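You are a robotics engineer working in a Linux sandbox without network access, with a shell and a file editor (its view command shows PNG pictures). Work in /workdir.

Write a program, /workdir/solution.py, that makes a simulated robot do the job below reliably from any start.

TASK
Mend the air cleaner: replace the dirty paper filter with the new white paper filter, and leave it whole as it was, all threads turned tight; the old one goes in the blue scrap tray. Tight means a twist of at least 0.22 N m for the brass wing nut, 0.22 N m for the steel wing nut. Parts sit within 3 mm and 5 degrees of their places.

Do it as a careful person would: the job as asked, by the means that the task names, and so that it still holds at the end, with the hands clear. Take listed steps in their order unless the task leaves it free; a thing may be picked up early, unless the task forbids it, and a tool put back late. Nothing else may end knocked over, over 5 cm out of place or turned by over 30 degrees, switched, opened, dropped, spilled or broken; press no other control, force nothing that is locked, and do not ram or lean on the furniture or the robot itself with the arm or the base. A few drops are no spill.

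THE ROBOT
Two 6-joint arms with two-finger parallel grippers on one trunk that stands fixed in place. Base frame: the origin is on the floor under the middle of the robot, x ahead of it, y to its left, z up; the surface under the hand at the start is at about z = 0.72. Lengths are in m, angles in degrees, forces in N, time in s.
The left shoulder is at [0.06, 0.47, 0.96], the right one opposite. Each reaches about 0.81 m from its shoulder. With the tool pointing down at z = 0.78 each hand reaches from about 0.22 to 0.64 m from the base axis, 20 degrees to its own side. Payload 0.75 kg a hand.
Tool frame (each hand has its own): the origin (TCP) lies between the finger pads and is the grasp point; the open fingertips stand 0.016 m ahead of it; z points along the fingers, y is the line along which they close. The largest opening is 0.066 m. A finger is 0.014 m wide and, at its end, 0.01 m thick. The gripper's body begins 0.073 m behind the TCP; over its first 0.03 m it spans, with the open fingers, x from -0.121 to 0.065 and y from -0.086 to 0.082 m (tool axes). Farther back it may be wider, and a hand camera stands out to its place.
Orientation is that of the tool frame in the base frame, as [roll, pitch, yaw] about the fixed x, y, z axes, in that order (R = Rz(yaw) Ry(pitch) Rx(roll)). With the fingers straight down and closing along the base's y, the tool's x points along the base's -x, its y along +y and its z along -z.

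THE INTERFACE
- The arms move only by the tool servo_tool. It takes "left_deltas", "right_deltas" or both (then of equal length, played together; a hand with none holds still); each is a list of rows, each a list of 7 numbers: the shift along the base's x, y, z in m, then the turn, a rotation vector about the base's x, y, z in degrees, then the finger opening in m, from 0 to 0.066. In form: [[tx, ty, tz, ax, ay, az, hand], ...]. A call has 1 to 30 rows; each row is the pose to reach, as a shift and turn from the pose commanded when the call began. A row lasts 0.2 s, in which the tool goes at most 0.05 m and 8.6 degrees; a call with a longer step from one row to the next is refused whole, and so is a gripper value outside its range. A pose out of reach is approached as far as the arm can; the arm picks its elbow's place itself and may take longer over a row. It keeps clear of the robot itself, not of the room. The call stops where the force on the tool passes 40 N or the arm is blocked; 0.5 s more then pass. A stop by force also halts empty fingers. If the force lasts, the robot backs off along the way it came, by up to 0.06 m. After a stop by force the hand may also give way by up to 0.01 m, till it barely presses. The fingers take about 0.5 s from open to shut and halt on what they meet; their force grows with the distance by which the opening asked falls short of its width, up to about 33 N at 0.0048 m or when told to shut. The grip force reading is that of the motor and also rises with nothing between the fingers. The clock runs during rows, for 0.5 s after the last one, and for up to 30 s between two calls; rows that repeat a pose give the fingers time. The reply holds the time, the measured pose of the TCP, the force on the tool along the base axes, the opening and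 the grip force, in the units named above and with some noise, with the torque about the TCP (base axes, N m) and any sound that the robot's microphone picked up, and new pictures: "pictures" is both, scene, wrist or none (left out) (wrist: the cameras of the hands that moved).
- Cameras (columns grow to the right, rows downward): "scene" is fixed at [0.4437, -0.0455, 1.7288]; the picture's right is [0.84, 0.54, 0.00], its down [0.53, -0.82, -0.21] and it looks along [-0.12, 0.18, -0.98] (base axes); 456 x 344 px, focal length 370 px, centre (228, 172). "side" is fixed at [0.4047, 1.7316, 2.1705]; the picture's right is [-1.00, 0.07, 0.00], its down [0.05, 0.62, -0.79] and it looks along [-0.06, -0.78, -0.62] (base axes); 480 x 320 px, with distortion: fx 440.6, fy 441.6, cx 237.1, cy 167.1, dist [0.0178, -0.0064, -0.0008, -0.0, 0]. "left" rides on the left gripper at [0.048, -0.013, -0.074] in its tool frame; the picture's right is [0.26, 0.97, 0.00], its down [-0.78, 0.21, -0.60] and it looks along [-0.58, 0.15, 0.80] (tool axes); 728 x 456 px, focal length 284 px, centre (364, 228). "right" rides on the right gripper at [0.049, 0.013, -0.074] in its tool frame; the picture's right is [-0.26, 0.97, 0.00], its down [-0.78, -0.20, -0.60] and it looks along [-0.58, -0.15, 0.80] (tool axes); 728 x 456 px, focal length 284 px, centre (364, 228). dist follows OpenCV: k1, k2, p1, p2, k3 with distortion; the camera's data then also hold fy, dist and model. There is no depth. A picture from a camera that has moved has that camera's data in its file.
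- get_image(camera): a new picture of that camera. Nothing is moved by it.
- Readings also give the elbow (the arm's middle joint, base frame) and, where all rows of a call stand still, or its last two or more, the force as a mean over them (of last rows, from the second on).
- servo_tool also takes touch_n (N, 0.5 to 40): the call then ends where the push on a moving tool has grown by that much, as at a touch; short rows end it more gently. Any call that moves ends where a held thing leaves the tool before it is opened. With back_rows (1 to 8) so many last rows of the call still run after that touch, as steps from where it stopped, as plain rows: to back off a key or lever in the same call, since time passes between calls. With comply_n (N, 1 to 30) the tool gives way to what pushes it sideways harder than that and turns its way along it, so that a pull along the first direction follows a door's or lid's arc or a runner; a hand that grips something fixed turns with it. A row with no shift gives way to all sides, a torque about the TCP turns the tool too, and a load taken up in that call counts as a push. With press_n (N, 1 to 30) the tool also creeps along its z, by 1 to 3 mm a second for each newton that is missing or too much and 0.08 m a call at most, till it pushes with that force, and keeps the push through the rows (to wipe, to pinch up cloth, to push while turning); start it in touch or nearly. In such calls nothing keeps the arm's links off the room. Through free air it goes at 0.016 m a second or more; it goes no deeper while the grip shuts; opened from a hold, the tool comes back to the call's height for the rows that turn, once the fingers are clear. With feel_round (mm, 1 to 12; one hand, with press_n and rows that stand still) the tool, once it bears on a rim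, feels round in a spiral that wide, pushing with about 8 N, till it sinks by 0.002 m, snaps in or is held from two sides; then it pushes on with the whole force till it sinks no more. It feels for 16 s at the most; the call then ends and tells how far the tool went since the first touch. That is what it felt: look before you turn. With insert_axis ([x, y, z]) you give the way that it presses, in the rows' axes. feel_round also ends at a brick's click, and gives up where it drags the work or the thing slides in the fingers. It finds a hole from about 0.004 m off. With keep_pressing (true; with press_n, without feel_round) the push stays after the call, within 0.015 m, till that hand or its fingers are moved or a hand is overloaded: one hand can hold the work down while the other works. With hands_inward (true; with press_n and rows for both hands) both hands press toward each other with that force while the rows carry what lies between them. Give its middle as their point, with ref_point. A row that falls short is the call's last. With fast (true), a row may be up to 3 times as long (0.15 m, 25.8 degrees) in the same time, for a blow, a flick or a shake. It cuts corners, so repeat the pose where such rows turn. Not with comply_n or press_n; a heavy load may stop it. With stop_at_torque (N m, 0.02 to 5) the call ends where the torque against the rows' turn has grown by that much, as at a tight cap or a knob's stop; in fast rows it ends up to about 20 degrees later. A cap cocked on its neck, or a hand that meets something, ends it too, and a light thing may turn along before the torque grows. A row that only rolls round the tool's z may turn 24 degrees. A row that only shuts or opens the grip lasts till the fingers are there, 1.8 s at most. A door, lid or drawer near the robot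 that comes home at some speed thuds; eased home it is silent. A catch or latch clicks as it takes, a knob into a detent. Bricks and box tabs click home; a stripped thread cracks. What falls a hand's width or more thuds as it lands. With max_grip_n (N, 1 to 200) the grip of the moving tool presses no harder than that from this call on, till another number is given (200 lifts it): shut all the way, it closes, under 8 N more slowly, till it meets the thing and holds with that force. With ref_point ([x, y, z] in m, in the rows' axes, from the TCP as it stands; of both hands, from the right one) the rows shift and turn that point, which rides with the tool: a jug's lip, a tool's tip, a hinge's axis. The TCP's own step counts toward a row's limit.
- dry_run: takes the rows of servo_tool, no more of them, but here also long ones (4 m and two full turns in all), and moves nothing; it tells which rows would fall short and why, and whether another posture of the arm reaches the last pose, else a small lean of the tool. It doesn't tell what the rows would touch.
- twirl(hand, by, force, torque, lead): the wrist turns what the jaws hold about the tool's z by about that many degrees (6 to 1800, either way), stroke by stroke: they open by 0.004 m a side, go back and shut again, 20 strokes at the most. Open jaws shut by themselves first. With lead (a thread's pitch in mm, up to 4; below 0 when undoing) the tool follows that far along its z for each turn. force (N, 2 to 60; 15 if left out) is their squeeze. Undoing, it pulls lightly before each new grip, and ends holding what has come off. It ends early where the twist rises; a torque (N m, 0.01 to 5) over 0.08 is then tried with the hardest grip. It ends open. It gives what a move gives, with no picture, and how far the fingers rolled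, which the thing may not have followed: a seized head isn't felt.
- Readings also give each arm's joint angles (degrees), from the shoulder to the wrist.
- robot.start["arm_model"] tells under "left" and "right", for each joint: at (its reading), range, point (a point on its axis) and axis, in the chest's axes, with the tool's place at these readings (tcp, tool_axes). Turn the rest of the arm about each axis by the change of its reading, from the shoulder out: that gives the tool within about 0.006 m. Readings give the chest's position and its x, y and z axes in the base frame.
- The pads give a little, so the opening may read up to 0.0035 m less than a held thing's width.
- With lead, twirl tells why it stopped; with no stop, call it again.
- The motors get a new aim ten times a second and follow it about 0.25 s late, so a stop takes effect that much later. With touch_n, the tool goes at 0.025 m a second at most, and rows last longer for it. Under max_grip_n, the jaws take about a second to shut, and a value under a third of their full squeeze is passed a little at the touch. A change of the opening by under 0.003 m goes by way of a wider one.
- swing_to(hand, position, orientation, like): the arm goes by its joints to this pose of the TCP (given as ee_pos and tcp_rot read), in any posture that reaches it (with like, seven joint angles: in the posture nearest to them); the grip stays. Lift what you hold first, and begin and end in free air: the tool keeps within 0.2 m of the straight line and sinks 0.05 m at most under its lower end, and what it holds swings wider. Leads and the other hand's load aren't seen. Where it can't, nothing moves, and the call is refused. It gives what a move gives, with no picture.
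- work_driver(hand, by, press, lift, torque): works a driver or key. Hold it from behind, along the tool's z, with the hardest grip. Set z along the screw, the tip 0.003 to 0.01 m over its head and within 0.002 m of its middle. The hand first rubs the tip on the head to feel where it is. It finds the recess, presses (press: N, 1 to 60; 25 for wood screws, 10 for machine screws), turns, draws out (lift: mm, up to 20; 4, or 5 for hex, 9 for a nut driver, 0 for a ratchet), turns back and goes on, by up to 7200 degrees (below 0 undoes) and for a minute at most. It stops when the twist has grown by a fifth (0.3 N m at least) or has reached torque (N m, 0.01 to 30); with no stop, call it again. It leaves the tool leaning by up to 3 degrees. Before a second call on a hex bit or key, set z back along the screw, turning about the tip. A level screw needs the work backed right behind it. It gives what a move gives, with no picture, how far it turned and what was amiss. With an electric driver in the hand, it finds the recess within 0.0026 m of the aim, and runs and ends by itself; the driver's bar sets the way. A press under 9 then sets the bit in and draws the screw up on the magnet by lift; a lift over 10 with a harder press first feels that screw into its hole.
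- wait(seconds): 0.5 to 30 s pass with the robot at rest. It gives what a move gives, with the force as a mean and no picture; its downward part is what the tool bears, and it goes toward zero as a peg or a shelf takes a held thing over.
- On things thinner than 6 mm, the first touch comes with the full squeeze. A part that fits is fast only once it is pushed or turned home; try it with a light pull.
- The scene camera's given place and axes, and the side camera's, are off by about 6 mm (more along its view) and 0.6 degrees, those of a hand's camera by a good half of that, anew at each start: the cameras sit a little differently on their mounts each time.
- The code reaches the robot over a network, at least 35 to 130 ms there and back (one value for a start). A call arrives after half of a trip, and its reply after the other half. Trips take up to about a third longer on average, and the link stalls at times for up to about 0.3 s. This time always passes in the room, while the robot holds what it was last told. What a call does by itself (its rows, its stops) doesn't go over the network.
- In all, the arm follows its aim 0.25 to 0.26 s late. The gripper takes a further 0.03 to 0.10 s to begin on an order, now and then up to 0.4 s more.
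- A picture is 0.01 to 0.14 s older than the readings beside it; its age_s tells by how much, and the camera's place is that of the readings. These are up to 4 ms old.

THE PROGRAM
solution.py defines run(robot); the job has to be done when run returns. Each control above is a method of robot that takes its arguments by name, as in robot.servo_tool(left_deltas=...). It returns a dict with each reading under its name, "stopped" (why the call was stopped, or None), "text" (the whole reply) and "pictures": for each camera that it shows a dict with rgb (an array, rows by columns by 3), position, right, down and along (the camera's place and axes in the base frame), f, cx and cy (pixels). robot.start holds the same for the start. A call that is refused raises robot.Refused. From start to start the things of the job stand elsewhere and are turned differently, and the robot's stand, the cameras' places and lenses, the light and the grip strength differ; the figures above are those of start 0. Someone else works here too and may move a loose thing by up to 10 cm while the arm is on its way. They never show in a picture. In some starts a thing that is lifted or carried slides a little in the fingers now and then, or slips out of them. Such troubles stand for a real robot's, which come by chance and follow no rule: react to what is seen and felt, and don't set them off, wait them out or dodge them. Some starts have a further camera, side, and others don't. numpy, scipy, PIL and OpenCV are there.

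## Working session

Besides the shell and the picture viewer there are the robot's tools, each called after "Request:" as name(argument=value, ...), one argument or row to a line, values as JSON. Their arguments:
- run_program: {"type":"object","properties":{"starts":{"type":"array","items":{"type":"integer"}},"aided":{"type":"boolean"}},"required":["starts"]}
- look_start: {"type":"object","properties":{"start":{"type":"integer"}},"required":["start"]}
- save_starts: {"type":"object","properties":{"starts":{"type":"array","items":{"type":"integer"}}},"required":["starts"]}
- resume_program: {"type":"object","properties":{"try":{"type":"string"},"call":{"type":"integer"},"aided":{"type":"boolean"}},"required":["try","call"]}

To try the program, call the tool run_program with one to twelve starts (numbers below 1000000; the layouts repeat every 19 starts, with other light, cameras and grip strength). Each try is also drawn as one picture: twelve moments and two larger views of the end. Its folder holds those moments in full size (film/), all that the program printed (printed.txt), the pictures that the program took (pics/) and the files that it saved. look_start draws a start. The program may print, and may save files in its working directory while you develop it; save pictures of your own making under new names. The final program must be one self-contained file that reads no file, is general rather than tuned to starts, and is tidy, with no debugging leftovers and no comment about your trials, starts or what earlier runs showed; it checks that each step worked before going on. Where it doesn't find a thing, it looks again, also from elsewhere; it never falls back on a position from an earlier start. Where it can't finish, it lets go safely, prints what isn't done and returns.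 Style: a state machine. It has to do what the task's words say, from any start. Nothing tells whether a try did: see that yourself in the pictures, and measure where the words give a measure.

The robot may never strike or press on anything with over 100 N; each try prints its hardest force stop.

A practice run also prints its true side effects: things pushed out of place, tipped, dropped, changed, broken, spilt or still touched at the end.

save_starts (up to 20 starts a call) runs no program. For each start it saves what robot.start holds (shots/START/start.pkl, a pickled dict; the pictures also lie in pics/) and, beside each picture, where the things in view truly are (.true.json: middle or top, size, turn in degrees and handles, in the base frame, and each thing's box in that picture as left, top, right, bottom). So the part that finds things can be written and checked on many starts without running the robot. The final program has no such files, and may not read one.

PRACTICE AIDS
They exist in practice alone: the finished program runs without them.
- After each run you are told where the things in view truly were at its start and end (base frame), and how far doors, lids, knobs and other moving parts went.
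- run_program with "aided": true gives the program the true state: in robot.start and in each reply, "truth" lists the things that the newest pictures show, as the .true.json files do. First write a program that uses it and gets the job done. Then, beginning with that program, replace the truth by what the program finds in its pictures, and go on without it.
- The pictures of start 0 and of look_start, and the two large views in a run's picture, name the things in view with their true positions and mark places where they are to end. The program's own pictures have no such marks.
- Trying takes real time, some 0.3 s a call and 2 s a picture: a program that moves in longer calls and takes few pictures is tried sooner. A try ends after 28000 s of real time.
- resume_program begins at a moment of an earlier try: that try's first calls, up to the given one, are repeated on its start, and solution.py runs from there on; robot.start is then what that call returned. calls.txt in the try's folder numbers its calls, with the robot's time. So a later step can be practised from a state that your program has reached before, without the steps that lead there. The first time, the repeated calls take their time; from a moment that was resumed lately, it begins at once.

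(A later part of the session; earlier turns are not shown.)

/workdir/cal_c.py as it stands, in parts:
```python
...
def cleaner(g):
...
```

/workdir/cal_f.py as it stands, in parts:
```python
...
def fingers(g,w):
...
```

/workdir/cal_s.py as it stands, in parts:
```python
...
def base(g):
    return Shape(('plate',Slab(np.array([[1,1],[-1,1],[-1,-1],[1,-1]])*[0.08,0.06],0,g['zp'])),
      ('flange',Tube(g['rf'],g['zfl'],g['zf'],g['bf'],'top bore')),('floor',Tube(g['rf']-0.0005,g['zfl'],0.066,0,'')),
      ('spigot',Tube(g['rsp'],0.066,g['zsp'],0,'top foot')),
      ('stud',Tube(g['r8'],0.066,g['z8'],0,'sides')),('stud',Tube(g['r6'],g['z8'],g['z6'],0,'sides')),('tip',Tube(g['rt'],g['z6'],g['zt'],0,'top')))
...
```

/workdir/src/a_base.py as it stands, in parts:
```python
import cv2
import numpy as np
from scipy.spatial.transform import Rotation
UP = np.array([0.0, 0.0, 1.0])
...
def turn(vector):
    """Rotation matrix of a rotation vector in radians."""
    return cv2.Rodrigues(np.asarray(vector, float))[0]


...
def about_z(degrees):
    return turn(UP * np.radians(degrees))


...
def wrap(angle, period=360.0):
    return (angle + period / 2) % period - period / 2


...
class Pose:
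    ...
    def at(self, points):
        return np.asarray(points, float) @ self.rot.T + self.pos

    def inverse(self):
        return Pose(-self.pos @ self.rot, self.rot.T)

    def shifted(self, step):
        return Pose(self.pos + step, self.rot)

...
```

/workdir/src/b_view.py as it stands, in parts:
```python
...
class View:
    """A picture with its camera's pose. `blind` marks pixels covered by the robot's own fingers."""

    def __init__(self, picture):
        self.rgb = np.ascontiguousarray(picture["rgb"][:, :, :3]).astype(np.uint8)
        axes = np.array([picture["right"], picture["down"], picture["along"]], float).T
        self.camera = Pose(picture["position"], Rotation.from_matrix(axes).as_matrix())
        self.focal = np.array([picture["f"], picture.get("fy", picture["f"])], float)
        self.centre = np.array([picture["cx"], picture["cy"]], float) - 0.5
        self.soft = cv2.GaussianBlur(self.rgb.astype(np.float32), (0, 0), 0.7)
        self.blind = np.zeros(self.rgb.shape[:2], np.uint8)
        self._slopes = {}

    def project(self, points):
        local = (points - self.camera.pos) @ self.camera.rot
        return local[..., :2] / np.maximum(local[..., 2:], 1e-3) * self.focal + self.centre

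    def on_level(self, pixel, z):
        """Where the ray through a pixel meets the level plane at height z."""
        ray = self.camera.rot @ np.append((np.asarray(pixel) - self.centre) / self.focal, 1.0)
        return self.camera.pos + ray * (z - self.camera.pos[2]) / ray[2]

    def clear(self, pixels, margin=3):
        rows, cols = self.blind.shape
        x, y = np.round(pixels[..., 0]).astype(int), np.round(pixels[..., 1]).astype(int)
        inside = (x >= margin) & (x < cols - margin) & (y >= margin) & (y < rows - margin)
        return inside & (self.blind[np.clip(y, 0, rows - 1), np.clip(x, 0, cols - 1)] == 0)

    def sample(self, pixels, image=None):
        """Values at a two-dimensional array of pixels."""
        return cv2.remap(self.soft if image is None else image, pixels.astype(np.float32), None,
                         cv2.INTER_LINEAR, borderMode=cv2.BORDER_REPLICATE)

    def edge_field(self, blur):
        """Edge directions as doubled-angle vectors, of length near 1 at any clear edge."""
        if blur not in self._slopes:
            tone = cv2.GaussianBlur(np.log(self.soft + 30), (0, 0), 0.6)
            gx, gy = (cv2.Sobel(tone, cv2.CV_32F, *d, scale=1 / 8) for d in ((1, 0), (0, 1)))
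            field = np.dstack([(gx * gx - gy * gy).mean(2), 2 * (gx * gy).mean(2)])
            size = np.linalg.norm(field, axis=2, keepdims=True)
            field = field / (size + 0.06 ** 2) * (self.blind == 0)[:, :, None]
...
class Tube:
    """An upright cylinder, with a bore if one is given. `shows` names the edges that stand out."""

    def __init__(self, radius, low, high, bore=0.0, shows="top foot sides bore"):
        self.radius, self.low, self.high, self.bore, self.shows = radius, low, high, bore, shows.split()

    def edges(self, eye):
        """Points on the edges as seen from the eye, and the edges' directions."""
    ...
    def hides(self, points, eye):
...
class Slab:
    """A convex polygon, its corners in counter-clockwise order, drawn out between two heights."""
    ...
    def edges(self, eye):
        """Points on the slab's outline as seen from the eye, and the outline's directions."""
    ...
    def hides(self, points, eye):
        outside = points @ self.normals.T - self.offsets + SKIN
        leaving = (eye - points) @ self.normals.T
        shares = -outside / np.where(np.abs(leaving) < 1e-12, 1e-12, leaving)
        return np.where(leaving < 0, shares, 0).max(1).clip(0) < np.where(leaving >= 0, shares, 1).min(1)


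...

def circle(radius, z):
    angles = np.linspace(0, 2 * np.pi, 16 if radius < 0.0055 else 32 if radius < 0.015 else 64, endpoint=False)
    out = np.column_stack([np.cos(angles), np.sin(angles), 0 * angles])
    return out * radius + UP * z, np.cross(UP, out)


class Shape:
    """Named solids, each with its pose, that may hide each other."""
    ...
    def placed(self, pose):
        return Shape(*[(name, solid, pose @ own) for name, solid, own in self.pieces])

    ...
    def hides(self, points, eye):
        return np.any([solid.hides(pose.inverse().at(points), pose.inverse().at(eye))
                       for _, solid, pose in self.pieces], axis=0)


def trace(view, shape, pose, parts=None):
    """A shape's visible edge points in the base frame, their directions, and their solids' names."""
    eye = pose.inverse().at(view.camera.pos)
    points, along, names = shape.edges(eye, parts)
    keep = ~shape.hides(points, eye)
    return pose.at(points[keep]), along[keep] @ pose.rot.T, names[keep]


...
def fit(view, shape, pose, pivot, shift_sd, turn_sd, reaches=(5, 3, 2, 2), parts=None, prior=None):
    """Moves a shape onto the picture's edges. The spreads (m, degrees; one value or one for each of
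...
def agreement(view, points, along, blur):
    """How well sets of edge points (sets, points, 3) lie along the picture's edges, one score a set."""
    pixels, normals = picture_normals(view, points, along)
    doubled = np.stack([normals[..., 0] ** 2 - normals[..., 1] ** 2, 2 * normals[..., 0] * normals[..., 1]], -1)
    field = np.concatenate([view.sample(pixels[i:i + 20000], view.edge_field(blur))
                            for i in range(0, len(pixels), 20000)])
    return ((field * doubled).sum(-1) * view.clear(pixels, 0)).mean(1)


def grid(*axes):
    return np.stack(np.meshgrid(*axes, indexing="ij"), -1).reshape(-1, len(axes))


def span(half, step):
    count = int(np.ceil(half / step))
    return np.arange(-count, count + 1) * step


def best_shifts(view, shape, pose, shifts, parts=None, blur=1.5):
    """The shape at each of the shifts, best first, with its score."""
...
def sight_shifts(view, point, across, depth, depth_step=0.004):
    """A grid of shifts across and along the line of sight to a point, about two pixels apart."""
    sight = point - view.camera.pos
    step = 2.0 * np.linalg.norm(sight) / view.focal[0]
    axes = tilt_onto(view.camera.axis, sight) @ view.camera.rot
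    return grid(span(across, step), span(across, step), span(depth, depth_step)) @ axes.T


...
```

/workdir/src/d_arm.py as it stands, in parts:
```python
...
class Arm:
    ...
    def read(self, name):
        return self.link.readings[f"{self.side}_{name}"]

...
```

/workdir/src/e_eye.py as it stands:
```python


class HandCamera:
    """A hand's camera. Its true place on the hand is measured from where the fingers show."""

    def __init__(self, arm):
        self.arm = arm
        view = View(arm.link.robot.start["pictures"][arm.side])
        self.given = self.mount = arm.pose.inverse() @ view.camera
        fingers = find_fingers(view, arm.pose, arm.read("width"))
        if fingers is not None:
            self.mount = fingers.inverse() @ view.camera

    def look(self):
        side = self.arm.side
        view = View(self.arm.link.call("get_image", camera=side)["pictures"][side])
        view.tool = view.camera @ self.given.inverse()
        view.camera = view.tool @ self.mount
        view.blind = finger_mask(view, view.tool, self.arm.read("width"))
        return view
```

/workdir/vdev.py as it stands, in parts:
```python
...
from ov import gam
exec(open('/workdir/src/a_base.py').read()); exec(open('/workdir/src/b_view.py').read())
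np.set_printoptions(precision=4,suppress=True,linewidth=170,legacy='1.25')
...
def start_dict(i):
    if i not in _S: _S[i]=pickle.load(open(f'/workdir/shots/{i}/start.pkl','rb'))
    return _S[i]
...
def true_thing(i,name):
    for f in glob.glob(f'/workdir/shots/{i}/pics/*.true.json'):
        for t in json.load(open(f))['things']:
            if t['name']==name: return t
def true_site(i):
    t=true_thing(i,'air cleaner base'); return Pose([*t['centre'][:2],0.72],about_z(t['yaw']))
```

View /workdir/tmp/a.png

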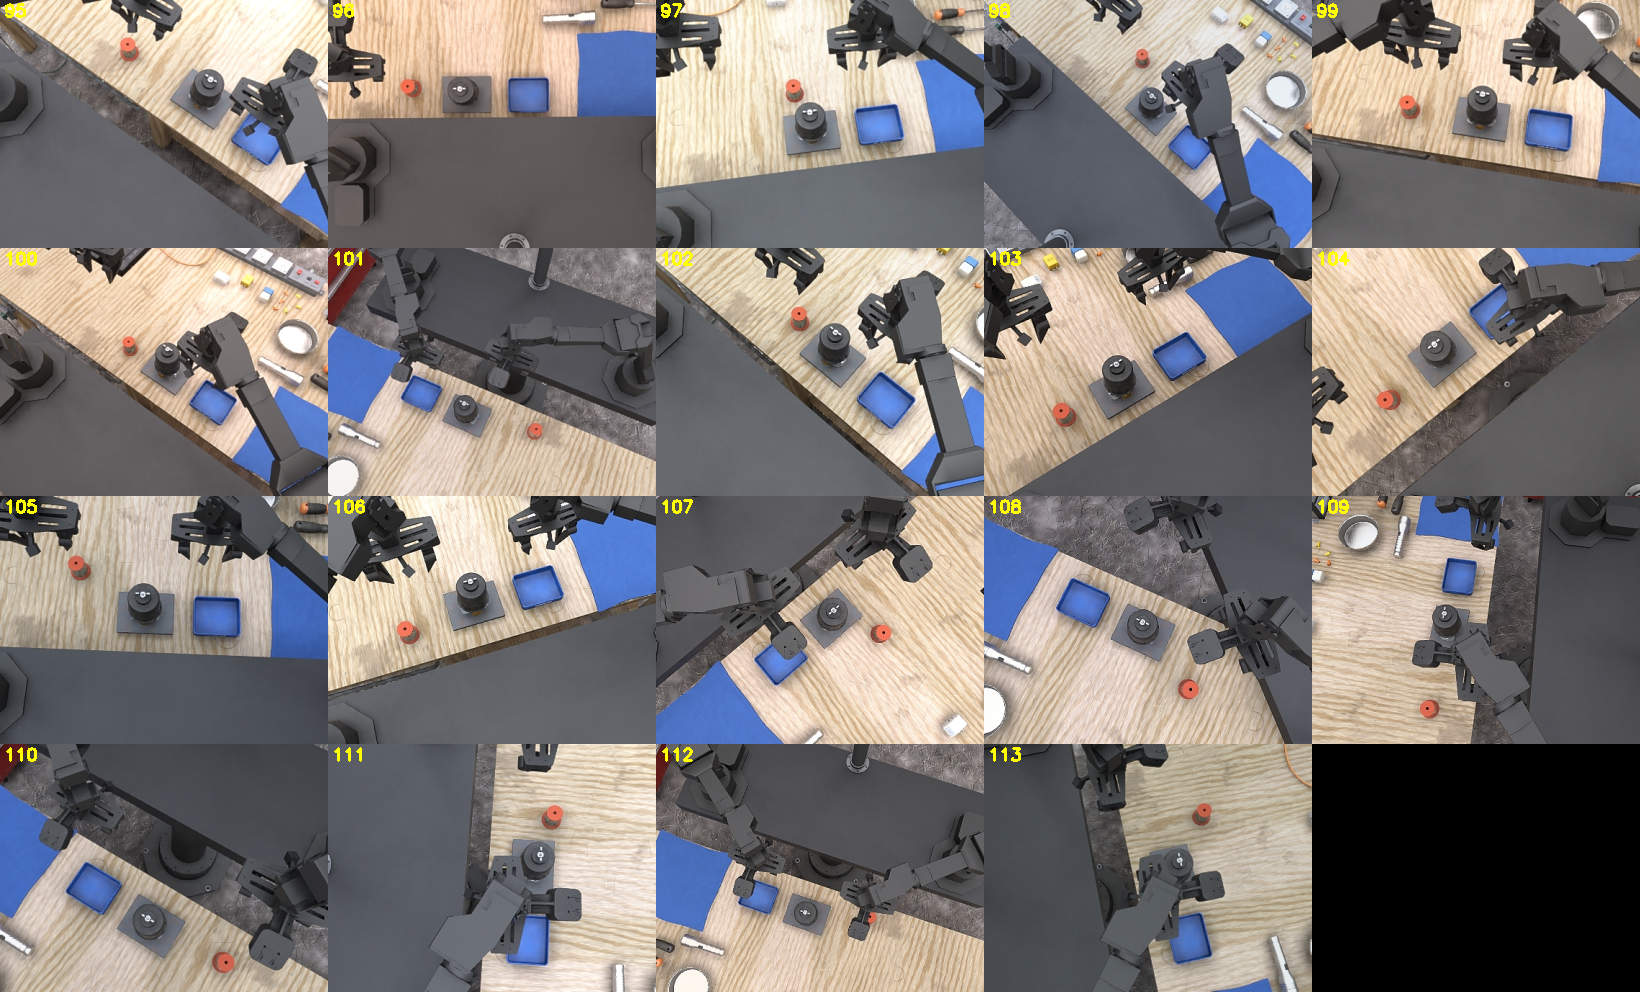

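```bash
cd /workdir; python3 - <<'EOF'
s=open('src/b_view.py').read()
s=s.replace('''    """A picture with its camera's pose. `blind` marks pixels covered by the robot's own fingers."""''','''    """A picture with its camera's pose. `blind` marks the pixels covered by the robot's own fingers,
    and `screen` is whatever else is known to stand in the way."""''')
s=s.replace('''        self._slopes = {}

''','''        self.screen = Shape()
        self._slopes = {}

    def behind(self, shape, pose):
        view = copy.copy(self)
        view.screen = self.screen + shape.placed(pose)
        return view

''',1)
i=s.index('    def on_level'); j=s.index('    def clear')
s=s[:i]+s[j:]
s=s.replace('''        """Values at a two-dimensional array of pixels."""
        return cv2.remap(self.soft if image is None else image, pixels.astype(np.float32), None,
                         cv2.INTER_LINEAR, borderMode=cv2.BORDER_REPLICATE)
''','''        """Values at a two-dimensional array of pixels."""
        return np.concatenate([cv2.remap(self.soft if image is None else image, rows.astype(np.float32), None,
                                         cv2.INTER_LINEAR, borderMode=cv2.BORDER_REPLICATE)
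                               for rows in np.array_split(pixels, len(pixels) // 30000 + 1)])

    def share(self, points, colour):
        """For sets of points (sets, points, 3), the share of those in view that have a colour."""
        pixels = self.project(points)
        seen = self.clear(pixels, 0)
        return (colour(*np.moveaxis(self.sample(pixels), -1, 0)) & seen).sum(1) / np.maximum(seen.sum(1), 3)
''')
s=s.replace('''    field = np.concatenate([view.sample(pixels[i:i + 20000], view.edge_field(blur))
                            for i in range(0, len(pixels), 20000)])
    return ((field * doubled).sum(-1) * view.clear(pixels, 0)).mean(1)''','''    return ((view.sample(pixels, view.edge_field(blur)) * doubled).sum(-1) * view.clear(pixels, 0)).mean(1)''')
s=s.replace('''        return np.any([solid.hides(pose.inverse().at(points), pose.inverse().at(eye))
                       for _, solid, pose in self.pieces], axis=0)''','''        hidden = np.zeros(len(points), bool)
        for _, solid, pose in self.pieces:
            hidden |= solid.hides(pose.inverse().at(points), pose.inverse().at(eye))
        return hidden''')
s=s.replace("    keep = ~shape.hides(points, eye)\n","    keep = ~shape.hides(points, eye) & ~view.screen.hides(pose.at(points), view.camera.pos)\n")
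open('src/b_view.py','w').write(s)
s=open('src/a_base.py').read()
s=s.replace("import cv2\n","import copy\nfrom collections import Counter\nfrom dataclasses import dataclass, field\n\nimport cv2\n",1)
open('src/a_base.py','w').write(s)
EOF
mv src/d_arm.py src/f_arm.py; mv src/e_eye.py src/g_eye.py
cat > src/d_things.py <<'EOF'


# ---------------------------------------------------------------- the things of the job

BENCH_Z = 0.72
STUD_TOP = 0.181


def wooden(r, g, b):
    return (r > 110) & (r > 0.99 * g) & (r < 1.35 * g) & (r > 1.04 * b) & (g > 0.98 * b) & (g < 1.65 * b)


def grey(r, g, b):
    return np.maximum(r, b) < 1.35 * np.minimum(g, np.minimum(r, b)) + 8


def dark(r, g, b):
    return grey(r, g, b) & (g < 150)


def blue(r, g, b):
    return (b > 1.25 * r + 8) & (b > 1.1 * g)


def orange(r, g, b):
    return (r > 1.5 * g) & (r > 1.6 * b) & (r > 120)


def rusty(r, g, b):
    return (r > 1.18 * g) & (g < 1.3 * b) & (r < 2 * g)


def yellow(r, g, b):
    return (g > 1.4 * b) & (r < 1.5 * g)


@dataclass(eq=False)
class Thing:
    """What a thing looks like. Its origin is the middle of its underside."""
    name: str
    shape: Shape
    radius: float
    height: float
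    rings: list  # the solids that look the same however it is turned
    paints: list  # (radius, height, colour, least share) of circles of known colour on or round it
    is_round: bool = True

    def painted(self, view, pose, shifts):
        """For each shift of the pose, whether the colours are right, and by how much."""
        shares = np.array([view.share(pose.at(circle(radius, z, 16)[0]) + shifts[:, None], colour) - least
                           for radius, z, colour, least in self.paints])
        return shares.min(0) >= 0, shares.mean(0)


@dataclass(eq=False)
class Part(Thing):
    """A loose part of the cleaner. `seat` and `gate` are heights of its origin over the bench."""
    seat: float = 0.0  # where it belongs
    gate: float = 0.0  # where it first fits closely on its way down
    mouth: float = 0.0  # the height on the part of the opening that fits there
    play: float = 0.0  # how far off the middle that opening may be
    pad: float = 0.0  # the height on the part at which the finger pads take it
    width: float = 0.0
    opening: float = 0.066
    squeeze: float = 200.0
    pitch: float = 0.0
    travel: float = 0.0  # the length of thread between resting on the stud and tight


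def oblong(x, y):
    return np.array([[1, 1], [-1, 1], [-1, -1], [1, -1]]) * [x, y]


def wing_nut(radius, height, bore):
    wing = Slab([(0.0074, 0.0026), (0.0148, 0.0052), (0.0187, 0.0121), (0.0167, 0.0174), (0.0094, 0.0168),
                 (0.0055, 0.009)], -0.0018, 0.0018)
    upright = turn([np.pi / 2, 0, 0])
    return Shape(("boss", Tube(radius, 0, height, bore)), ("wings", wing, Pose(rot=upright)),
                 ("wings", wing, Pose(rot=about_z(180) @ upright)))


def paper_filter(name, colour):
    shape = Shape(("sole", Tube(0.029, 0, 0.004, shows="top foot")),
                  ("pleats", Tube(0.0213, 0.004, 0.058, shows="sides")),
                  ("cap", Tube(0.0227, 0.058, 0.06, 0.0046, "top bore")))
    return Part(name, shape, 0.029, 0.06, ["cap"], [(0.014, 0.06, colour, 0.6)],
                seat=0.066, gate=0.124, mouth=0.057, play=0.0024, pad=0.054, width=0.0445, squeeze=16)


BASE = Thing(
    "air cleaner", Shape(("plate", Slab(oblong(0.08, 0.06), 0, 0.0124)),
                         ("flange", Tube(0.0451, 0.062, 0.07, 0.0411, "top bore")),
                         ("floor", Tube(0.0445, 0.062, 0.066, shows="")),
                         ("spigot", Tube(0.011, 0.066, 0.074, shows="top foot")),
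                         ("stud", Tube(0.0039, 0.074, 0.137, shows="sides")),
                         ("stud", Tube(0.0029, 0.137, 0.1798, shows="sides")),
                         ("tip", Tube(0.0019, 0.1798, STUD_TOP, shows="top"))),
    0.046, STUD_TOP, ["flange", "tip"], [(0.043, 0.07, grey, 0.5), (0.115, 0, wooden, 0.3)], is_round=False)
TRAY = Thing(
    "scrap tray", Shape(("walls", Slab(oblong(0.064, 0.054), 0, 0.03))),
    0.075, 0.03, [], [(0.025, 0.015, blue, 0.8), (0.048, 0.02, blue, 0.7), (0.095, 0, wooden, 0.4)], is_round=False)
COVER = Part(
    "cover", Shape(("skirt", Tube(0.0398, 0, 0.076, shows="foot sides")),
                   ("lid", Tube(0.0367, 0.07, 0.087, shows="top")),
                   ("knob", Tube(0.0199, 0.0895, 0.1012, shows="top foot sides")),
                   ("hole", Tube(0.01, 0.1, 0.102, 0.0038, "bore"))),
    0.04, 0.102, ["lid", "knob"], [(0.029, 0.088, dark, 0.7)],
    seat=0.066, gate=0.096, mouth=0.085, play=0.0018, pad=0.1, width=0.0394)
SLEEVE = Part(
    "foam sleeve", Shape(("foam", Tube(0.0289, 0, 0.044, 0.0236, "top foot sides bore depth"))),
    0.029, 0.044, ["foam"], [(0.0263, 0.044, yellow, 0.6)],
    seat=0.07, gate=0.126, play=0.0009, pad=0.036, width=0.057, squeeze=14)
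STEEL_NUT = Part(
    "steel wing nut", wing_nut(0.0071, 0.0086, 0.0033), 0.019, 0.018, ["boss"], [(0.0052, 0.0086, grey, 0.4)],
    is_round=False, seat=0.168, gate=STUD_TOP, play=0.0013, pad=0.0105, width=0.013, opening=0.046,
    pitch=0.001, travel=0.007)
BRASS_NUT = Part(
    "brass wing nut", wing_nut(0.0079, 0.0092, 0.0043), 0.019, 0.018, ["boss"], [(0.0061, 0.0092, yellow, 0.4)],
    is_round=False, seat=0.126, gate=STUD_TOP, play=0.0022, pad=0.0105, width=0.0147, opening=0.046,
    pitch=0.00125, travel=0.0078)
OLD_FILTER = paper_filter("dirty filter", rusty)
NEW_FILTER = paper_filter("new filter", orange)


def best_yaw(view, shape, pose, shifts, parts=None, step=10):
    """The pose, shifted and turned about its own axis, in which a shape lies best on the picture's edges."""
    tries = []
    for yaw in np.arange(-90, 90, step):
        turned = pose @ Pose(rot=about_z(yaw))
        ranked, scores = best_shifts(view, shape, turned, shifts, parts)
        tries.append((scores[0], turned.shifted(ranked[0])))
    return max(tries, key=lambda entry: entry[0])[1]


def find_standing(view, thing, guess, reach, sink=0.003):
    """Looks for a thing that stands within reach of a guess, its height known to within `sink`.
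    Returns its pose, or None."""
    top = np.array([0, 0, thing.height])
    step = 1.5 * np.linalg.norm(guess.at(top) - view.camera.pos) / view.focal[0]
    shifts = grid(span(reach, step), span(reach, step), [0]) @ guess.rot.T
    shifts = shifts[view.clear(view.project(guess.at(top) + shifts))]
    if len(shifts) == 0:
        return None
    right, scores = thing.painted(view, guess, shifts)
    shifts, scores = shifts[right], 0.3 * scores[right]
    if thing.rings and len(shifts):
        points, along, _ = thing.shape.edges(UP, thing.rings)
        scores += agreement(view, guess.at(points) + shifts[:, None], along[None] @ guess.rot.T, 1.5)
    found = []
    while len(shifts) and len(found) < 6:
        pose = guess.shifted(shifts[np.argmax(scores)])
        others = np.linalg.norm(shifts - shifts[np.argmax(scores)], axis=1) > 0.6 * thing.radius
        shifts, scores = shifts[others], scores[others]
        near = sight_shifts(view, pose.at(top), (2 if thing.rings else 5) * step, 2 * sink, max(sink, 0.003))
        if thing.is_round:
            pose = pose.shifted(best_shifts(view, thing.shape, pose, near)[0][0])
        else:
            pose = best_yaw(view, thing.shape, pose, near)
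        pose, support = fit(view, thing.shape, pose, top, (0.01, 0.01, sink), (1.2, 1.2, 8), reaches=(3, 3, 2, 2))
        found.append((support.get("all", 0) * thing.painted(view, pose, np.zeros((1, 3)))[0][0], pose))
        if found[-1][0] > 0.8:
            break
    support, pose = max(found, key=lambda entry: entry[0], default=(0, None))
    find_standing.last = [round(f[0], 2) for f in found]
    return pose if support > 0.6 else None
EOF
sed -i 's/^def circle(radius, z):/def circle(radius, z, count=None):/; s/    angles = np.linspace(0, 2 \* np.pi, 16 if radius < 0.0055 else 32 if radius < 0.015 else 64, endpoint=False)/    count = count or (16 if radius < 0.0055 else 32 if radius < 0.015 else 64)\n    angles = np.linspace(0, 2 * np.pi, count, endpoint=False)/' src/b_view.py
echo "exec(open('/workdir/src/d_things.py').read())" >> vdev.py
cat > chk1.py <<'EOF'
from vdev import *
import time,sys
WH=Thing('w',BASE.shape+COVER.shape.placed(Pose([0,0,0.066]))+STEEL_NUT.shape.placed(Pose([0,0,0.168])),0.046,0.16,COVER.rings,[(0.029,0.154,dark,0.7),(0.115,0,wooden,0.3)],False)
for i in list(range(19))+list(range(95,114)):
    v=View(start_dict(i)['pictures']['scene']); out=[]
    S=true_site(i%19)
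    for th,nm in ((WH,'air cleaner base'),(TRAY,'blue scrap tray'),(NEW_FILTER,'white paper filter')):
        t0=time.time(); P=find_standing(v,th,Pose([0.45,0,0.72]),0.42); t=true_thing(i,nm) or true_thing(i%19,nm) or true_thing(95+i%19,nm)
        out.append(f"{th.name[:3]} {None if P is None else (np.round((P.pos[:2]-t['centre'][:2])*1000),round(wrap(P.yaw-t['yaw'],180)) if not th.is_round else '')} {find_standing.last} {time.time()-t0:.1f}s")
    print(i,' | '.join(out))
EOF
python3 chk1.py
```

```text
0 w (array([-6., -0.]), 0) [0.76, 0.37, 0.6, 0.45, 0.5, 0.39] 3.7s | scr (array([-8., -2.]), 0) [0.81] 0.4s | new (array([-6.,  5.]), '') [0.97] 0.1sTraceback (most recent call last):
  File "/workdir/chk1.py", line 9, in <module>
    out.append(f"{th.name[:3]} {None if P is None else (np.round((P.pos[:2]-t['centre'][:2])*1000),round(wrap(P.yaw-t['yaw'],180)) if not th.is_round else '')} {find_standing.last} {time.time()-t0:.1f}s")
                                                                            ~^^^^^^^^^^
TypeError: 'NoneType' object is not subscriptable
```

```bash
cd /workdir && ls && wc -l src/* && cat src/a_base.py src/b_view.py
```

```text
__pycache__
cal_c.py
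cal_f.py
cal_n.py
cal_n2.py
cal_n3.py
cal_s.py
chk1.py
dev2.py
devh.py
devlib.py
fin.py
id1.py
id2.py
id3.py
kin.py
last.sh
mk.sh
mont.py
old
ov.py
pics
runs
shots
show.py
solution.py
src
start0
t
tmp
topv.py
vdev.py
x.py
   74 src/a_base.py
  269 src/b_view.py
   52 src/c_fingers.py
  165 src/d_things.py
  216 src/f_arm.py
   20 src/g_eye.py
  796 total
import copy
from collections import Counter
from dataclasses import dataclass, field

import cv2
import numpy as np
from scipy.spatial.transform import Rotation

UP = np.array([0.0, 0.0, 1.0])


# ---------------------------------------------------------------- geometry

def turn(vector):
    """Rotation matrix of a rotation vector in radians."""
    return cv2.Rodrigues(np.asarray(vector, float))[0]


def turn_vector(matrix):
    return Rotation.from_matrix(matrix).as_rotvec()


def about_z(degrees):
    return turn(UP * np.radians(degrees))


def unit(v):
    return v / np.maximum(np.linalg.norm(v, axis=-1, keepdims=True), 1e-12)


def wrap(angle, period=360.0):
    return (angle + period / 2) % period - period / 2


def bearing(v):
    return float(np.degrees(np.arctan2(v[1], v[0])))


def angle_between(a, b):
    return float(np.degrees(np.arccos(np.clip(unit(a) @ unit(b), -1, 1))))


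def tilt_onto(a, b):
    """The smallest rotation that takes direction a to direction b."""
    return turn(unit(np.cross(a, b)) * np.radians(angle_between(a, b)))


class Pose:
    def __init__(self, pos=(0, 0, 0), rot=None):
        self.pos = np.array(pos, float)
        self.rot = np.eye(3) if rot is None else np.array(rot, float)

    def __matmul__(self, other):
        return Pose(self.at(other.pos), self.rot @ other.rot)

    def at(self, points):
        return np.asarray(points, float) @ self.rot.T + self.pos

    def inverse(self):
        return Pose(-self.pos @ self.rot, self.rot.T)

    def shifted(self, step):
        return Pose(self.pos + step, self.rot)

    def turned(self, rot, pivot):
        return Pose(pivot + rot @ (self.pos - pivot), rot @ self.rot)

    @property
    def axis(self):
        return self.rot[:, 2]

    @property
    def yaw(self):
        return bearing(self.rot[:, 0])


# ---------------------------------------------------------------- pictures

SKIN = 0.0002


class View:
    """A picture with its camera's pose. `blind` marks the pixels covered by the robot's own fingers,
    and `screen` is whatever else is known to stand in the way."""

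    def __init__(self, picture):
        self.rgb = np.ascontiguousarray(picture["rgb"][:, :, :3]).astype(np.uint8)
        axes = np.array([picture["right"], picture["down"], picture["along"]], float).T
        self.camera = Pose(picture["position"], Rotation.from_matrix(axes).as_matrix())
        self.focal = np.array([picture["f"], picture.get("fy", picture["f"])], float)
        self.centre = np.array([picture["cx"], picture["cy"]], float) - 0.5
        self.soft = cv2.GaussianBlur(self.rgb.astype(np.float32), (0, 0), 0.7)
        self.blind = np.zeros(self.rgb.shape[:2], np.uint8)
        self.screen = Shape()
        self._slopes = {}

    def behind(self, shape, pose):
        view = copy.copy(self)
        view.screen = self.screen + shape.placed(pose)
        return view

    def project(self, points):
        local = (points - self.camera.pos) @ self.camera.rot
        return local[..., :2] / np.maximum(local[..., 2:], 1e-3) * self.focal + self.centre

    def clear(self, pixels, margin=3):
        rows, cols = self.blind.shape
        x, y = np.round(pixels[..., 0]).astype(int), np.round(pixels[..., 1]).astype(int)
        inside = (x >= margin) & (x < cols - margin) & (y >= margin) & (y < rows - margin)
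        return inside & (self.blind[np.clip(y, 0, rows - 1), np.clip(x, 0, cols - 1)] == 0)

    def sample(self, pixels, image=None):
        """Values at a two-dimensional array of pixels."""
        return np.concatenate([cv2.remap(self.soft if image is None else image, rows.astype(np.float32), None,
                                         cv2.INTER_LINEAR, borderMode=cv2.BORDER_REPLICATE)
                               for rows in np.array_split(pixels, len(pixels) // 30000 + 1)])

    def share(self, points, colour):
        """For sets of points (sets, points, 3), the share of those in view that have a colour."""
        pixels = self.project(points)
        seen = self.clear(pixels, 0)
        return (colour(*np.moveaxis(self.sample(pixels), -1, 0)) & seen).sum(1) / np.maximum(seen.sum(1), 3)

    def edge_field(self, blur):
        """Edge directions as doubled-angle vectors, of length near 1 at any clear edge."""
        if blur not in self._slopes:
            tone = cv2.GaussianBlur(np.log(self.soft + 30), (0, 0), 0.6)
            gx, gy = (cv2.Sobel(tone, cv2.CV_32F, *d, scale=1 / 8) for d in ((1, 0), (0, 1)))
            field = np.dstack([(gx * gx - gy * gy).mean(2), 2 * (gx * gy).mean(2)])
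            size = np.linalg.norm(field, axis=2, keepdims=True)
            field = field / (size + 0.06 ** 2) * (self.blind == 0)[:, :, None]
            self._slopes[blur] = cv2.GaussianBlur(field.astype(np.float32), (0, 0), blur)
        return self._slopes[blur]


class Tube:
    """An upright cylinder, with a bore if one is given. `shows` names the edges that stand out."""

    def __init__(self, radius, low, high, bore=0.0, shows="top foot sides bore"):
        self.radius, self.low, self.high, self.bore, self.shows = radius, low, high, bore, shows.split()

    def edges(self, eye):
        """Points on the edges as seen from the eye, and the edges' directions."""
        rings = {"top": (self.radius, self.high), "foot": (self.radius, self.low),
                 "bore": (self.bore, self.high), "depth": (self.bore, self.low)}
        found = [circle(*rings[name]) for name in self.shows if name in rings and rings[name][0] > 0]
        distance = np.hypot(*eye[:2])
        if "sides" in self.shows and distance > 1.1 * self.radius:
            for side in (-1, 1):
                angle = np.arctan2(eye[1], eye[0]) + side * np.arccos(self.radius / distance)
                foot = self.radius * np.array([np.cos(angle), np.sin(angle), 0])
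                found.append(line(foot + UP * self.low, foot + UP * self.high))
        return found

    def hides(self, points, eye):
        ray = eye - points
        rise = np.where(np.abs(ray[:, 2]) < 1e-9, 1e-9, ray[:, 2])
        ends = np.sort(np.clip((np.array([[self.low + SKIN], [self.high - SKIN]]) - points[:, 2]) / rise, 0, 1), axis=0)
        nearest = -(points[:, :2] * ray[:, :2]).sum(1) / np.maximum((ray[:, :2] ** 2).sum(1), 1e-12)
        shares = np.vstack([ends, np.clip(nearest, *ends)])
        gaps = np.linalg.norm(points[:, :2] + shares[:, :, None] * ray[:, :2], axis=2)
        margin = np.where(shares * np.linalg.norm(ray, axis=1) > 0.012, 0.0008, -SKIN)
        in_bore = np.all(gaps[:2] < self.bore - margin[:2], axis=0) & (self.bore > 0)
        return (ends[1] > ends[0]) & (gaps[2] < self.radius + margin[2]) & ~in_bore


class Slab:
    """A convex polygon, its corners in counter-clockwise order, drawn out between two heights."""

    def __init__(self, corners, low, high):
        corners = np.asarray(corners, float)
        self.bottom, self.top = (np.column_stack([corners, np.full(len(corners), z)]) for z in (low, high))
        self.normals = np.vstack([unit(np.cross(np.roll(self.top, -1, 0) - self.top, UP)), UP, -UP])
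        self.offsets = np.r_[(self.normals[:-2] * self.top).sum(1), high, -low]

    def edges(self, eye):
        """Points on the slab's outline as seen from the eye, and the outline's directions."""
        *sides, top, bottom = self.normals @ eye > self.offsets
        found = []
        for i, side in enumerate(sides):
            for face, corners in ((top, self.top), (bottom, self.bottom)):
                if face != side:
                    found.append(line(corners[i], corners[(i + 1) % len(sides)]))
            if side != sides[i - 1]:
                found.append(line(self.bottom[i], self.top[i]))
        return found

    def hides(self, points, eye):
        outside = points @ self.normals.T - self.offsets + SKIN
        leaving = (eye - points) @ self.normals.T
        shares = -outside / np.where(np.abs(leaving) < 1e-12, 1e-12, leaving)
        return np.where(leaving < 0, shares, 0).max(1).clip(0) < np.where(leaving >= 0, shares, 1).min(1)


def line(a, b, count=None):
    count = count or int(np.clip(np.linalg.norm(b - a) / 0.0017, 2, 14))
    return a + (b - a) * ((np.arange(count) + 0.5) / count)[:, None], np.tile(unit(b - a), (count, 1))


def circle(radius, z, count=None):
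    count = count or (16 if radius < 0.0055 else 32 if radius < 0.015 else 64)
    angles = np.linspace(0, 2 * np.pi, count, endpoint=False)
    out = np.column_stack([np.cos(angles), np.sin(angles), 0 * angles])
    return out * radius + UP * z, np.cross(UP, out)


class Shape:
    """Named solids, each with its pose, that may hide each other."""

    def __init__(self, *pieces):
        self.pieces = [(name, solid, pose[0] if pose else Pose()) for name, solid, *pose in pieces]

    def __add__(self, other):
        return Shape(*self.pieces, *other.pieces)

    def placed(self, pose):
        return Shape(*[(name, solid, pose @ own) for name, solid, own in self.pieces])

    @property
    def names(self):
        return [name for name, _, _ in self.pieces]

    def edges(self, eye, names=None):
        found = [(pose.at(points), along @ pose.rot.T, np.full(len(points), name, object))
                 for name, solid, pose in self.pieces if names is None or name in names
                 for points, along in solid.edges(pose.inverse().at(eye))]
        return [np.concatenate(column) for column in zip(*found)]

    def hides(self, points, eye):
        hidden = np.zeros(len(points), bool)
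        for _, solid, pose in self.pieces:
            hidden |= solid.hides(pose.inverse().at(points), pose.inverse().at(eye))
        return hidden


def trace(view, shape, pose, parts=None):
    """A shape's visible edge points in the base frame, their directions, and their solids' names."""
    eye = pose.inverse().at(view.camera.pos)
    points, along, names = shape.edges(eye, parts)
    keep = ~shape.hides(points, eye) & ~view.screen.hides(pose.at(points), view.camera.pos)
    return pose.at(points[keep]), along[keep] @ pose.rot.T, names[keep]


def picture_normals(view, points, along):
    pixels = view.project(points)
    tangent = unit(view.project(points + along * 1e-4) - pixels)
    return pixels, tangent[..., ::-1] * [1, -1]


def nearest_edges(view, pixels, normals, reach):
    """For each pixel, the distance along its normal to the best edge, and that edge's clearness."""
    t = np.arange(-reach - 1, reach + 1.01, 0.5)
    line = pixels[:, None] + t[None, :, None] * normals[:, None]
    side = (normals[:, ::-1] * [1, -1])[:, None]
    profile = sum(view.sample(line + side * s) for s in (-1.2, 0, 1.2)) / 3
    slope = np.linalg.norm(profile[:, 2:] - profile[:, :-2], axis=2)
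    before, here, after = slope[:, :-2], slope[:, 1:-1], slope[:, 2:]
    strength = here / (profile[:, 2:-2].mean(2) + 30)
    score = ((here >= before) & (here > after) & view.clear(line[:, 2:-2], 1)) * strength / (strength + 0.1)
    k = np.argmax(score * np.exp(-0.5 * (t[2:-2] / (0.8 * reach)) ** 2), axis=1)
    pick = np.arange(len(k)), k
    bend = np.minimum(before[pick] - 2 * here[pick] + after[pick], -1e-6)
    offset = t[2:-2][k] + 0.5 * np.clip(0.5 * (before[pick] - after[pick]) / bend, -1, 1)
    return offset, np.clip(score[pick] * 3 - 0.25, 0, 1)


def fit(view, shape, pose, pivot, shift_sd, turn_sd, reaches=(5, 3, 2, 2), parts=None, prior=None):
    """Moves a shape onto the picture's edges. The spreads (m, degrees; one value or one for each of
    the shape's own axes) say how far it may stray from the prior pose. Returns the pose and, for each
    part, the share of its points that lie on an edge."""
    prior = prior or pose
    spread = np.r_[np.broadcast_to(shift_sd, 3), np.radians(np.broadcast_to(turn_sd, 3))] + 1e-7
    support = {}
    for reach in reaches:
        points, along, names = trace(view, shape, pose, parts)
        pixels, normals = picture_normals(view, points, along)
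        seen = view.clear(pixels)
        if seen.sum() < 6:
            return pose, {}
        points, pixels, normals, names = points[seen], pixels[seen], normals[seen], names[seen]
        offset, clearness = nearest_edges(view, pixels, normals, reach)
        arm = points - pose.at(pivot)
        motions = list(prior.rot.T) + [np.cross(axis, arm) for axis in prior.rot.T]
        slopes = np.column_stack([((view.project(points + m * 1e-5) - pixels) * normals).sum(1) * 1e5
                                  for m in motions])
        strayed = np.r_[(pose.at(pivot) - prior.at(pivot)) @ prior.rot,
                        turn_vector(pose.rot @ prior.rot.T) @ prior.rot]
        step = np.zeros(6)
        for width in np.geomspace(reach, max(0.6, reach / 4), 5):
            weight = clearness / (1 + ((offset - slopes @ step) / width) ** 2) ** 2
            step = np.linalg.solve((slopes.T * weight) @ slopes + np.diag(spread ** -2.0),
                                   (slopes.T * weight) @ offset - strayed / spread ** 2)
        pose = pose.turned(turn(prior.rot @ step[3:]), pose.at(pivot)).shifted(prior.rot @ step[:3])
        good = (np.abs(offset - slopes @ step) < 1.0) & (clearness > 0.2)
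        support = {name: float(good[names == name].mean()) for name in set(names)}
        support["all"] = float(good.mean())
    return pose, support


def agreement(view, points, along, blur):
    """How well sets of edge points (sets, points, 3) lie along the picture's edges, one score a set."""
    pixels, normals = picture_normals(view, points, along)
    doubled = np.stack([normals[..., 0] ** 2 - normals[..., 1] ** 2, 2 * normals[..., 0] * normals[..., 1]], -1)
    return ((view.sample(pixels, view.edge_field(blur)) * doubled).sum(-1) * view.clear(pixels, 0)).mean(1)


def grid(*axes):
    return np.stack(np.meshgrid(*axes, indexing="ij"), -1).reshape(-1, len(axes))


def span(half, step):
    count = int(np.ceil(half / step))
    return np.arange(-count, count + 1) * step


def best_shifts(view, shape, pose, shifts, parts=None, blur=1.5):
    """The shape at each of the shifts, best first, with its score."""
    points, along, _ = trace(view, shape, pose, parts)
    if len(points) == 0:
        return shifts, np.zeros(len(shifts))
    scores = agreement(view, points[None] + shifts[:, None], along[None], blur)
    order = np.argsort(-scores)
    return shifts[order], scores[order]


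def sight_shifts(view, point, across, depth, depth_step=0.004):
    """A grid of shifts across and along the line of sight to a point, about two pixels apart."""
    sight = point - view.camera.pos
    step = 2.0 * np.linalg.norm(sight) / view.focal[0]
    axes = tilt_onto(view.camera.axis, sight) @ view.camera.rot
    return grid(span(across, step), span(across, step), span(depth, depth_step)) @ axes.T


def best_turn(view, shape, pose, pivot, degrees, parts, blur=1.5):
    """The pose, turned about the pivot by up to so many degrees, in which the parts fit best."""
    points, along, _ = trace(view, shape, pose, parts)
    if len(points) == 0:
        return pose
    centre = pose.at(pivot)
    vectors = np.radians(grid(span(degrees, 0.7), span(degrees, 0.7), span(degrees, 1.5))) @ pose.rot.T
    turns = Rotation.from_rotvec(vectors).as_matrix().transpose(0, 2, 1)
    scores = agreement(view, (points - centre) @ turns + centre, along @ turns, blur)
    return pose.turned(turns[np.argmax(scores)].T, centre)
```

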